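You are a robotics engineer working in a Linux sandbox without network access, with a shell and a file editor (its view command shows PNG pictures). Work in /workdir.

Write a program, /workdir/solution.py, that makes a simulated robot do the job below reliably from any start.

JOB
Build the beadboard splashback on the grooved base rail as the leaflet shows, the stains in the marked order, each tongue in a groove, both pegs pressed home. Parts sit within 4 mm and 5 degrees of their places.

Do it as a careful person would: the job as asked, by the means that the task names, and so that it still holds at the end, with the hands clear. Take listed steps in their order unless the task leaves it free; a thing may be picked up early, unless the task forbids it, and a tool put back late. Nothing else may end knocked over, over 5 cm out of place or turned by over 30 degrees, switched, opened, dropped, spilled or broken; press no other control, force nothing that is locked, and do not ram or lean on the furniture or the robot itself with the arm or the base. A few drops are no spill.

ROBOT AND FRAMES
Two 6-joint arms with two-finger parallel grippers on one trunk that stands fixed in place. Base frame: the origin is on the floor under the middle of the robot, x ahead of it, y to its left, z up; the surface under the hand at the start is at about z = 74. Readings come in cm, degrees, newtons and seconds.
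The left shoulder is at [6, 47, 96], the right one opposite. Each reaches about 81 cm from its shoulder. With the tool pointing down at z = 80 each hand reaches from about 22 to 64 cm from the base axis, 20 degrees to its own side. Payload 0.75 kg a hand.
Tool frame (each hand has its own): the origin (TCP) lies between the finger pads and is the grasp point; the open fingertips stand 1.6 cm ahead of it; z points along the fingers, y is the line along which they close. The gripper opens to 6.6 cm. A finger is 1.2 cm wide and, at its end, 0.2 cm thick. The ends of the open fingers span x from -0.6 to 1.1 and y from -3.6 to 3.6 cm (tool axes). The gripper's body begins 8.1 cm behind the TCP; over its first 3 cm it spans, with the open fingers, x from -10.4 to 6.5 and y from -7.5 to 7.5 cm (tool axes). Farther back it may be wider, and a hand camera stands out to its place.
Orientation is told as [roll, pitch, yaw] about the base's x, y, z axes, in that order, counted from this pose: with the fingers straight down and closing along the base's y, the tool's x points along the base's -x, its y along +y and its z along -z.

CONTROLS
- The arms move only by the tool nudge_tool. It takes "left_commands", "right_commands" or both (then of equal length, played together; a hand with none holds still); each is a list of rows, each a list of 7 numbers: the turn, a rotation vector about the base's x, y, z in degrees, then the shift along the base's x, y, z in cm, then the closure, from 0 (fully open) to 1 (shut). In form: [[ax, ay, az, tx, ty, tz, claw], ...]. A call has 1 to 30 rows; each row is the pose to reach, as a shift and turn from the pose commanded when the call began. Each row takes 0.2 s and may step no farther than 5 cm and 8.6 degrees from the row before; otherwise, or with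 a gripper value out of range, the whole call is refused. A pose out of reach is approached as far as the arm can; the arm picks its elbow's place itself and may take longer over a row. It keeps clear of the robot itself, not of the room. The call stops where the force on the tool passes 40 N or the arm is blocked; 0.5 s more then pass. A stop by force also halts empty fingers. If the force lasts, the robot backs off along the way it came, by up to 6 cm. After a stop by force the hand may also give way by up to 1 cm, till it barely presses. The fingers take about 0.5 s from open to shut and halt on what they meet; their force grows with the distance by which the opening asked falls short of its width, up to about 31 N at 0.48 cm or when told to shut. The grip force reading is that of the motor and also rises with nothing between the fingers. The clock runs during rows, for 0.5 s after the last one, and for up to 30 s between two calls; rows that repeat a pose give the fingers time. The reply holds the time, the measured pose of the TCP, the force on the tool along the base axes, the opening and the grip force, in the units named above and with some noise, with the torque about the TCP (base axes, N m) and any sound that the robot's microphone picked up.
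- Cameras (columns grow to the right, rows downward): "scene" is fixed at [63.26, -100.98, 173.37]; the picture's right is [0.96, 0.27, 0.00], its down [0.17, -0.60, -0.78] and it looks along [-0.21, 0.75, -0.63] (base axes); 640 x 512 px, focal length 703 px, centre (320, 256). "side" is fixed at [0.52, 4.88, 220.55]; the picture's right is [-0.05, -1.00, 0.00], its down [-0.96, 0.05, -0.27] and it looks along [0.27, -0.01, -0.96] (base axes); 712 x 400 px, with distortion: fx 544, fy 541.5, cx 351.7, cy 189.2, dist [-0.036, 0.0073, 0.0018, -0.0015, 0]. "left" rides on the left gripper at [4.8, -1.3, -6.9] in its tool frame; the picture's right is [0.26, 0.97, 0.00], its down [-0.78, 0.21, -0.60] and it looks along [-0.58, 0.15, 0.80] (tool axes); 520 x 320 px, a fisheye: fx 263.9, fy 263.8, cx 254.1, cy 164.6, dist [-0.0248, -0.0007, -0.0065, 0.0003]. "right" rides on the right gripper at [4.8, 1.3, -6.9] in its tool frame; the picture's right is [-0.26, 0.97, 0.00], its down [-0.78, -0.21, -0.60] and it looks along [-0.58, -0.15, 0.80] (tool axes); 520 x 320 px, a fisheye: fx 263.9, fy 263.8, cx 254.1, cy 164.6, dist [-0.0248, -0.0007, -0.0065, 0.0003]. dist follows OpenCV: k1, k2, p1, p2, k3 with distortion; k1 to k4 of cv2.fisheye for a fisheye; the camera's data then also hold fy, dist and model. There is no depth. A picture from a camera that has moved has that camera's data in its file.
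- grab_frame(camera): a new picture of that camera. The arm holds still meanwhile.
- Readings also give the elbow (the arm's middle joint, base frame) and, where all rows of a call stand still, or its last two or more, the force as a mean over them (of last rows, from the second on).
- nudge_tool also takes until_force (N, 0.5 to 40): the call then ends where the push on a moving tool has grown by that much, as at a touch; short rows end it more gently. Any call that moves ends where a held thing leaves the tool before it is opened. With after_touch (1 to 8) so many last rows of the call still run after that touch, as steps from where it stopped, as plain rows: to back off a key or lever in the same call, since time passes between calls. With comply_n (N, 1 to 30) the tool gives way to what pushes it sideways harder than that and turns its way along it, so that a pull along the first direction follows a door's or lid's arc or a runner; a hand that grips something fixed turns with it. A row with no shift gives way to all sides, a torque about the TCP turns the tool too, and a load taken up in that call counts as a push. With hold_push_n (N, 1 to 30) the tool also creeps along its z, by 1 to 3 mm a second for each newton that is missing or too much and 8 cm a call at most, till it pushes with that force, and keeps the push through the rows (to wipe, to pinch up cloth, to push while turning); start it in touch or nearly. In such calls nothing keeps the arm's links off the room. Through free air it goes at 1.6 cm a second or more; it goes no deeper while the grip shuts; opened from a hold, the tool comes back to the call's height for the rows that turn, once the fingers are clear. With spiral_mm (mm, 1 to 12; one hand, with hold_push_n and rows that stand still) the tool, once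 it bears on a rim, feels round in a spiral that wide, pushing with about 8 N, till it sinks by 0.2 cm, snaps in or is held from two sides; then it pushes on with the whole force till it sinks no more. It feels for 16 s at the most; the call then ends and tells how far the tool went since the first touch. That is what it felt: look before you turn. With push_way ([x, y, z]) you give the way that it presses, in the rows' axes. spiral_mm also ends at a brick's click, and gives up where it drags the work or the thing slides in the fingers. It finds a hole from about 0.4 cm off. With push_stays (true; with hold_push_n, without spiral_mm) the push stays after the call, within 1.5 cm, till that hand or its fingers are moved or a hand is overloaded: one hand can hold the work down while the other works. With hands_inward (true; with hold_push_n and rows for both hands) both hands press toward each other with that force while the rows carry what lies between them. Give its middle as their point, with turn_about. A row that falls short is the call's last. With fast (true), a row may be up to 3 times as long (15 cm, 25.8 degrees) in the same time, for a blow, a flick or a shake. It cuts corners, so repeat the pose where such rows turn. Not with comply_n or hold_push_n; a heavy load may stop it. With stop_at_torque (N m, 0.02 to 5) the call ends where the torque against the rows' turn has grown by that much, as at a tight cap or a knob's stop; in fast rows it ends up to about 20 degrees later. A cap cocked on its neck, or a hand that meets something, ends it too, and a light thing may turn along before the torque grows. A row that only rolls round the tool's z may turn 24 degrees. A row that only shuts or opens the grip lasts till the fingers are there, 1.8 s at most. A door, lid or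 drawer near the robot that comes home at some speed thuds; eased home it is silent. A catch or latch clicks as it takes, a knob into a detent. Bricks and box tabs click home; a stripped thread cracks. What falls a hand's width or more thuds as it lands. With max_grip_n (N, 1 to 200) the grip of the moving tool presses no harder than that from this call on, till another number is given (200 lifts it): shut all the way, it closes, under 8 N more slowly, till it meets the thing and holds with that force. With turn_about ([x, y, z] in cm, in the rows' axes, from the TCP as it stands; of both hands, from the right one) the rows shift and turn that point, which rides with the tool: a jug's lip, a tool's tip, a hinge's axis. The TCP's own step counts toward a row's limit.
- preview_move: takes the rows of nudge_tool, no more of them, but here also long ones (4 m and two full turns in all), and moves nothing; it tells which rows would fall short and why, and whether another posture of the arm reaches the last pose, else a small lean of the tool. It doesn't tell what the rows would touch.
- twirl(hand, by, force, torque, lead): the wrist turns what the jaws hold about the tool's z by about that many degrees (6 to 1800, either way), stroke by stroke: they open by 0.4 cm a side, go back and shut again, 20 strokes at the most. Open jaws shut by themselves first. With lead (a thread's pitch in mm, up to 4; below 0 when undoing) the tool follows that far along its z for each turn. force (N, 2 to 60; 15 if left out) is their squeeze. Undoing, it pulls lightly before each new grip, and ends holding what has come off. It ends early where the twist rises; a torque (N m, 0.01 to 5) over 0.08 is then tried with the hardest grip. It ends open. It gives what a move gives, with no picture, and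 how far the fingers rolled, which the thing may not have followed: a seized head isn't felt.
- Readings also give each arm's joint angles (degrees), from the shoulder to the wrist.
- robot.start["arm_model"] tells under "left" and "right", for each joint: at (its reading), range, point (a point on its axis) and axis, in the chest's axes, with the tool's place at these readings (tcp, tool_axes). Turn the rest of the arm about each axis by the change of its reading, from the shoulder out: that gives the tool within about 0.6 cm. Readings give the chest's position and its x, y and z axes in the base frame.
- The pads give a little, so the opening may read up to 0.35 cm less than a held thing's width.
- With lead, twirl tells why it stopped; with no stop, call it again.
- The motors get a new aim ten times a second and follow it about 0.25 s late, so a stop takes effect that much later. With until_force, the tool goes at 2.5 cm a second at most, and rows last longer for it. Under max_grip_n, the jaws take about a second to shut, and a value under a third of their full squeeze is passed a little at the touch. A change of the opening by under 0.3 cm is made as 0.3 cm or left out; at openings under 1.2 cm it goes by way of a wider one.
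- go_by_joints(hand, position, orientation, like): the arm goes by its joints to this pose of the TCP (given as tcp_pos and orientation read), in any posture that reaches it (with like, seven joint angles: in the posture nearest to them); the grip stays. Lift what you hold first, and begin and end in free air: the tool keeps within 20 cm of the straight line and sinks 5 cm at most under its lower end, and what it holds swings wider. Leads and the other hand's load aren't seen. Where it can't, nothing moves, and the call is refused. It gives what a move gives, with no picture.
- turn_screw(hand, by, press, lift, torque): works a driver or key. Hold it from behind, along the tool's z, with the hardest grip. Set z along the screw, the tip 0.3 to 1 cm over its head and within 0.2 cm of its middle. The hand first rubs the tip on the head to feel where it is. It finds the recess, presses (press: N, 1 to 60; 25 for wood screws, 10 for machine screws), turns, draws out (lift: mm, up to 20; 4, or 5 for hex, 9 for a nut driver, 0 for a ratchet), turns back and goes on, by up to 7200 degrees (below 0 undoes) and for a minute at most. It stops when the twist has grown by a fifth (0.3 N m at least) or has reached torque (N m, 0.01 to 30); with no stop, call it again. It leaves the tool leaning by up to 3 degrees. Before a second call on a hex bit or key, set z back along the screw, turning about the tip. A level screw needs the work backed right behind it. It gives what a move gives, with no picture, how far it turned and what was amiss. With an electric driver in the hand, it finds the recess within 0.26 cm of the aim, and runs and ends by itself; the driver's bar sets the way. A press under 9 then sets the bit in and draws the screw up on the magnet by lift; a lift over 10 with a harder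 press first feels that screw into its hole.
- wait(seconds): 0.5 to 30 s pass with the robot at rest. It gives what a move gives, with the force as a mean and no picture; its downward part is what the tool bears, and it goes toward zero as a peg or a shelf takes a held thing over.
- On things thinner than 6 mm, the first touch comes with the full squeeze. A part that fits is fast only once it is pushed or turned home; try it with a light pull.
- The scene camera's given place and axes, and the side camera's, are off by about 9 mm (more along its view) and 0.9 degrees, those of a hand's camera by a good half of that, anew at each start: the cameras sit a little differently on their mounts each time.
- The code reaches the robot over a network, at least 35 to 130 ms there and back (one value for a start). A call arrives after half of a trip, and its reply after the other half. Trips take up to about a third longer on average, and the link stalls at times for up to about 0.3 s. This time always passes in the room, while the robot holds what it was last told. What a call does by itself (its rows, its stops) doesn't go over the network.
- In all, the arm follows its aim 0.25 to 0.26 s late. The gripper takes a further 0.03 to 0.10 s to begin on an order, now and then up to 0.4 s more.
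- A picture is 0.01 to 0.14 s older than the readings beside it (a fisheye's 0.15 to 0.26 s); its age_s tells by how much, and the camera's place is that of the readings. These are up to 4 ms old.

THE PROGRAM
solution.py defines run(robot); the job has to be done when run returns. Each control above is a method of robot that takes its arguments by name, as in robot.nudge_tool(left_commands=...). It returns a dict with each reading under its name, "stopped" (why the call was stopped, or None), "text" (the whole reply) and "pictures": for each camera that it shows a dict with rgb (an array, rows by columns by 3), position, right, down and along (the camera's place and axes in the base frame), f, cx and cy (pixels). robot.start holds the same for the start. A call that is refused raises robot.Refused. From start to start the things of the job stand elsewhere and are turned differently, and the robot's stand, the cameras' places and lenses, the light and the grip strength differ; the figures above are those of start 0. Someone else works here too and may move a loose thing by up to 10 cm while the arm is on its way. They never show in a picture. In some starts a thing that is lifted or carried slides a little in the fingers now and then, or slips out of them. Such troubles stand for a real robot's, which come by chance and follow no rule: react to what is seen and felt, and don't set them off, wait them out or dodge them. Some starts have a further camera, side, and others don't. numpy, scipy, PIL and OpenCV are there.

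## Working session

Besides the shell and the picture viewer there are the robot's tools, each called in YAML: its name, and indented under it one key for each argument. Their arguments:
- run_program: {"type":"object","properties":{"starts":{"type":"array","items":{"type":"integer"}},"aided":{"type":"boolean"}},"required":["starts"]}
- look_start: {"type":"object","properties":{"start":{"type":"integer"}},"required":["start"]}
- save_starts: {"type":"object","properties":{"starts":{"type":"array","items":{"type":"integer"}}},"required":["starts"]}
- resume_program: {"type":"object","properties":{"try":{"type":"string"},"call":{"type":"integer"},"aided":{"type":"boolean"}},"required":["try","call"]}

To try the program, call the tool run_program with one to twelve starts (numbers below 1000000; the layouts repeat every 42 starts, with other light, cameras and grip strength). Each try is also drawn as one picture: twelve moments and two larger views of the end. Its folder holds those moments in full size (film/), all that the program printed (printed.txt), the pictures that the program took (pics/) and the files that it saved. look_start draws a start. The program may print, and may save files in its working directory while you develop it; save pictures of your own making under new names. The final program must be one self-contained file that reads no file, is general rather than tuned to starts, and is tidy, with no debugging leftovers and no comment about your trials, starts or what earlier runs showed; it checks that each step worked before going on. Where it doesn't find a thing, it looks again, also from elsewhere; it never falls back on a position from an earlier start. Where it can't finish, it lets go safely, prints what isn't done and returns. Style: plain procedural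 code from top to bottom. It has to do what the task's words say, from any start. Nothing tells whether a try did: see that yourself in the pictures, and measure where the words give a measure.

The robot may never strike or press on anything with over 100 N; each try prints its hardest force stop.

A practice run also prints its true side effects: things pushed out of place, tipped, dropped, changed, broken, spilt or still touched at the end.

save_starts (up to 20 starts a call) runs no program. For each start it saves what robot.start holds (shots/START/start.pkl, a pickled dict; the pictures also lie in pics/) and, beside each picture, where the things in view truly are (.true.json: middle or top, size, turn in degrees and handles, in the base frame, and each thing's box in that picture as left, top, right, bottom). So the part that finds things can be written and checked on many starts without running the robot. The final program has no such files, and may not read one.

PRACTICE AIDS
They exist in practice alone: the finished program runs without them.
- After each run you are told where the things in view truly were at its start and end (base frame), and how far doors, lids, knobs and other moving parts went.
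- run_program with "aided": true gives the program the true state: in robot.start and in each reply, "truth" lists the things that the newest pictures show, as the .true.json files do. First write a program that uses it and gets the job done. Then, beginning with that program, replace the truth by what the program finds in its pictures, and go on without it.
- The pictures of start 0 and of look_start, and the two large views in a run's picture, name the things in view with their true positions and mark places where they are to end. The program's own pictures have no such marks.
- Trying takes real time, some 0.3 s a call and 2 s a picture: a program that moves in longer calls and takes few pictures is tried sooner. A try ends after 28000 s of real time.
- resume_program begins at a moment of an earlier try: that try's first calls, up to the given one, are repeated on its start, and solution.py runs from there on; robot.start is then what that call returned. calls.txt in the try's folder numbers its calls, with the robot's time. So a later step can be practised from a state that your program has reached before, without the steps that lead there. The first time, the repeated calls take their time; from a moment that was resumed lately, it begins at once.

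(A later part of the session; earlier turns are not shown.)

View /workdir/runs/042_start458/film.png

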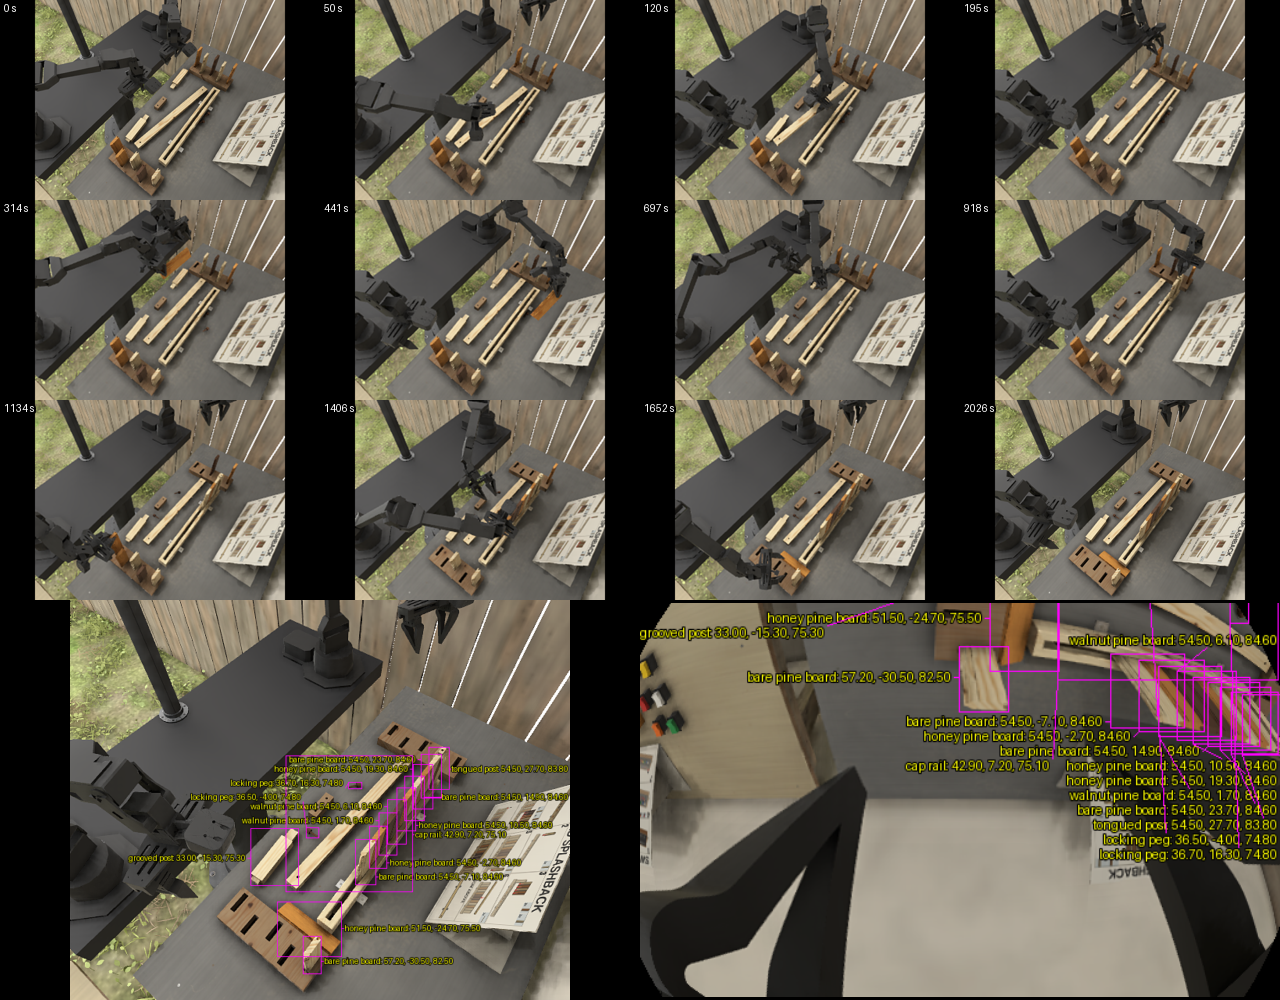

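```bash
cd /workdir; python3 - <<'E'
import cv2,numpy as np
ims=[]
for n in '572_right 578_right 580_left 586_left 598_right 604_right'.split():
    im=cv2.imread(f'runs/042_start458/pics/{n}.png'); cv2.putText(im,n,(5,20),0,.6,(0,255,255),2); ims.append(im)
cv2.imwrite('v/m.png',np.vstack([np.hstack(ims[:3]),np.hstack(ims[3:])]))
E
sed -n 515,560p runs/042_start458/calls.txt | tr '\n' ';'
```

```text
515 1382.1 s nudge_tool;516 1382.5 s grab_frame;517 1383.6 s nudge_tool;518 1385.9 s nudge_tool;519 1386.7 s nudge_tool;520 1388.3 s nudge_tool;521 1393.8 s nudge_tool;522 1394.2 s grab_frame;523 1399.1 s nudge_tool;524 1399.5 s grab_frame;525 1400.6 s nudge_tool;526 1403.0 s nudge_tool;527 1404.7 s nudge_tool;528 1405.9 s nudge_tool;529 1406.3 s grab_frame;530 1407.4 s nudge_tool;531 1409.2 s nudge_tool;532 1410.4 s nudge_tool;533 1415.1 s nudge_tool;534 1416.7 s nudge_tool;535 1423.0 s nudge_tool;536 1425.0 s nudge_tool;537 1430.8 s nudge_tool;538 1436.2 s nudge_tool;539 1441.4 s nudge_tool;540 1442.2 s nudge_tool;541 1442.6 s grab_frame;542 1447.7 s nudge_tool;543 1448.7 s nudge_tool;544 1455.1 s nudge_tool;545 1461.3 s nudge_tool;546 1467.6 s nudge_tool;547 1468.0 s grab_frame;548 1469.1 s nudge_tool;549 1471.4 s nudge_tool;550 1472.7 s nudge_tool;551 1474.3 s nudge_tool;552 1477.8 s nudge_tool;553 1478.2 s grab_frame;554 1483.6 s nudge_tool;555 1484.0 s grab_frame;556 1485.0 s nudge_tool;557 1487.4 s nudge_tool;558 1489.0 s nudge_tool;559 1490.2 s nudge_tool;560 1490.6 s grab_frame;
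```

View /workdir/v/m.png

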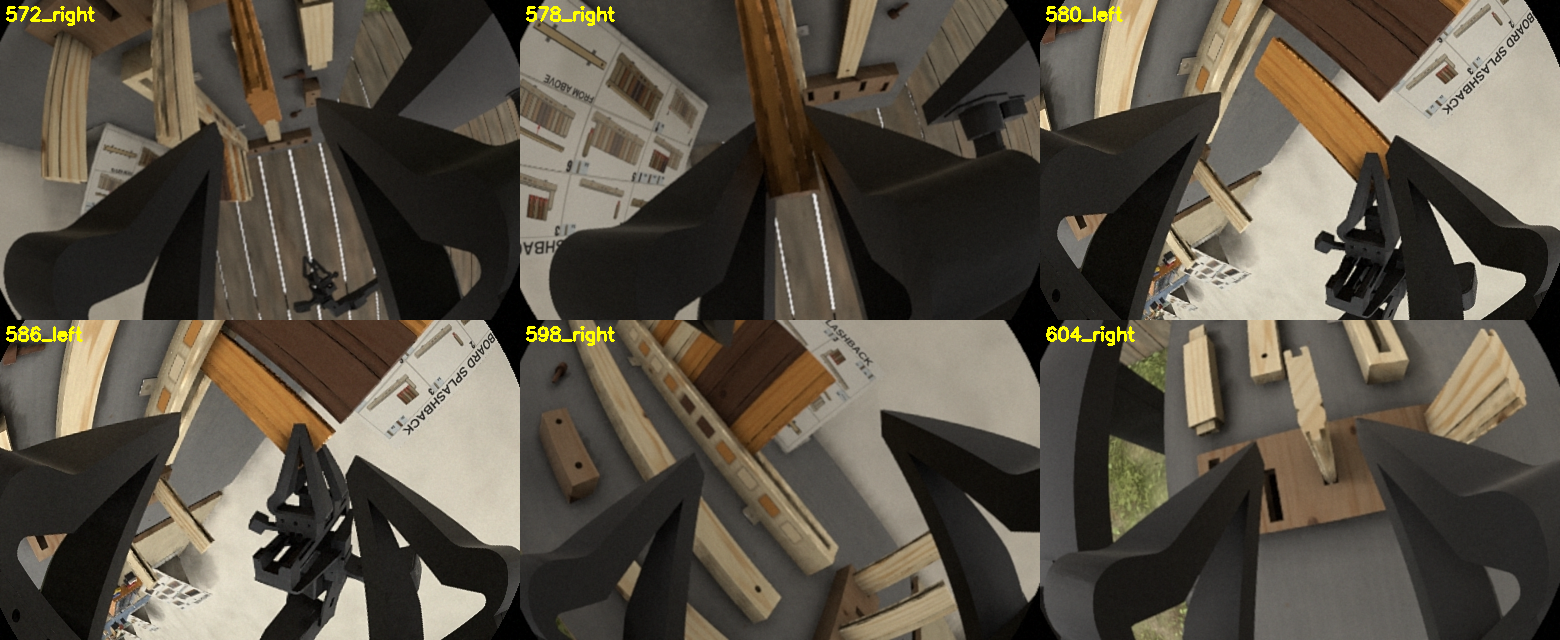

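```bash
cd /workdir; python3 - <<'E'
import cv2,numpy as np
ims=[]
for n in '637_left 645_left 647_right 651_right 664_right 666_right'.split():
    im=cv2.imread(f'runs/042_start458/pics/{n}.png'); cv2.putText(im,n,(5,20),0,.6,(0,255,255),2); ims.append(im)
cv2.imwrite('v/m.png',np.vstack([np.hstack(ims[:3]),np.hstack(ims[3:])]))
E
sed -n 585,616p runs/042_start458/calls.txt | tr '\n' ';'
```

```text
585 1573.5 s nudge_tool;586 1573.9 s grab_frame;587 1579.7 s nudge_tool;588 1580.1 s grab_frame;589 1581.7 s nudge_tool;590 1585.8 s nudge_tool;591 1589.8 s nudge_tool;592 1590.2 s grab_frame;593 1591.3 s nudge_tool;594 1593.7 s nudge_tool;595 1595.0 s nudge_tool;596 1596.3 s nudge_tool;597 1598.1 s nudge_tool;598 1602.5 s nudge_tool;599 1608.1 s nudge_tool;600 1611.5 s nudge_tool;601 1612.8 s nudge_tool;602 1614.8 s nudge_tool;603 1619.5 s nudge_tool;604 1620.8 s nudge_tool;605 1621.2 s grab_frame;606 1627.3 s nudge_tool;607 1627.7 s grab_frame;608 1631.7 s nudge_tool;609 1635.5 s nudge_tool;610 1636.0 s grab_frame;611 1652.1 s nudge_tool;612 1652.5 s grab_frame;613 1657.4 s nudge_tool;614 1662.0 s nudge_tool;615 1668.6 s nudge_tool;616 1669.0 s grab_frame;
```

View /workdir/v/m.png

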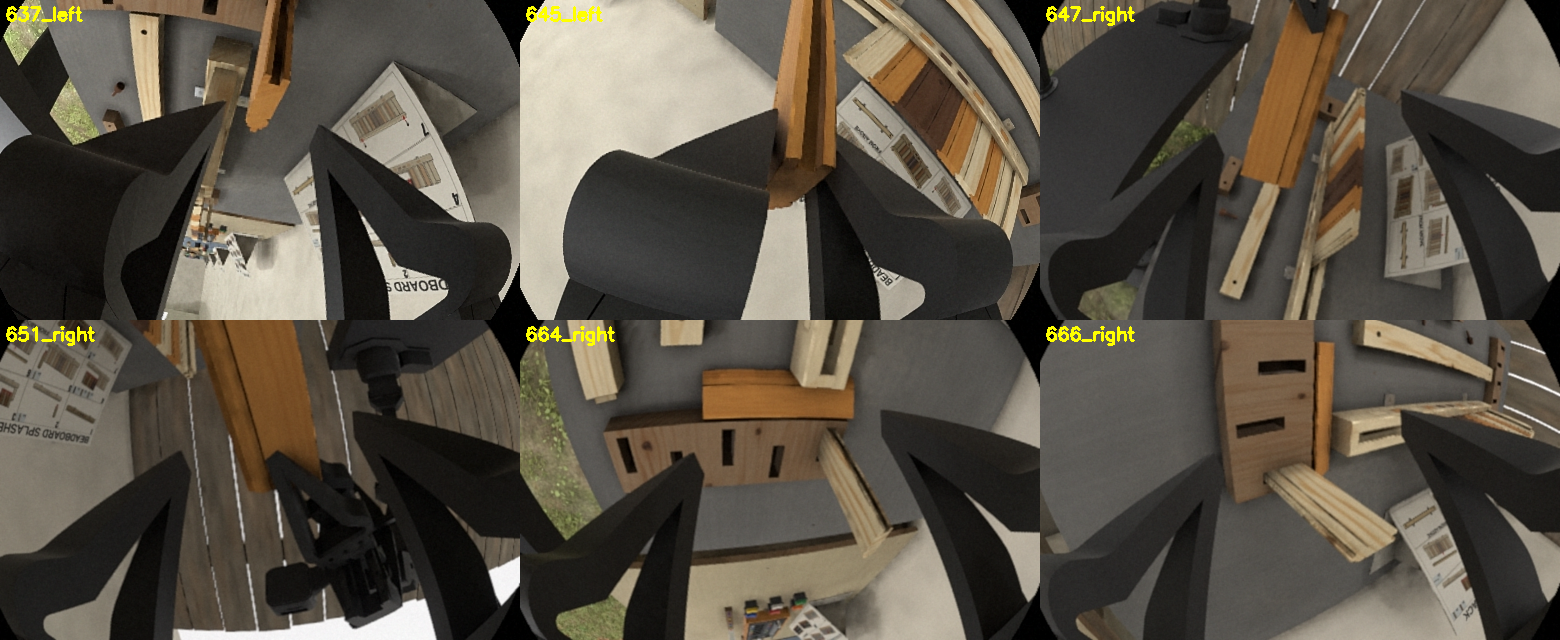

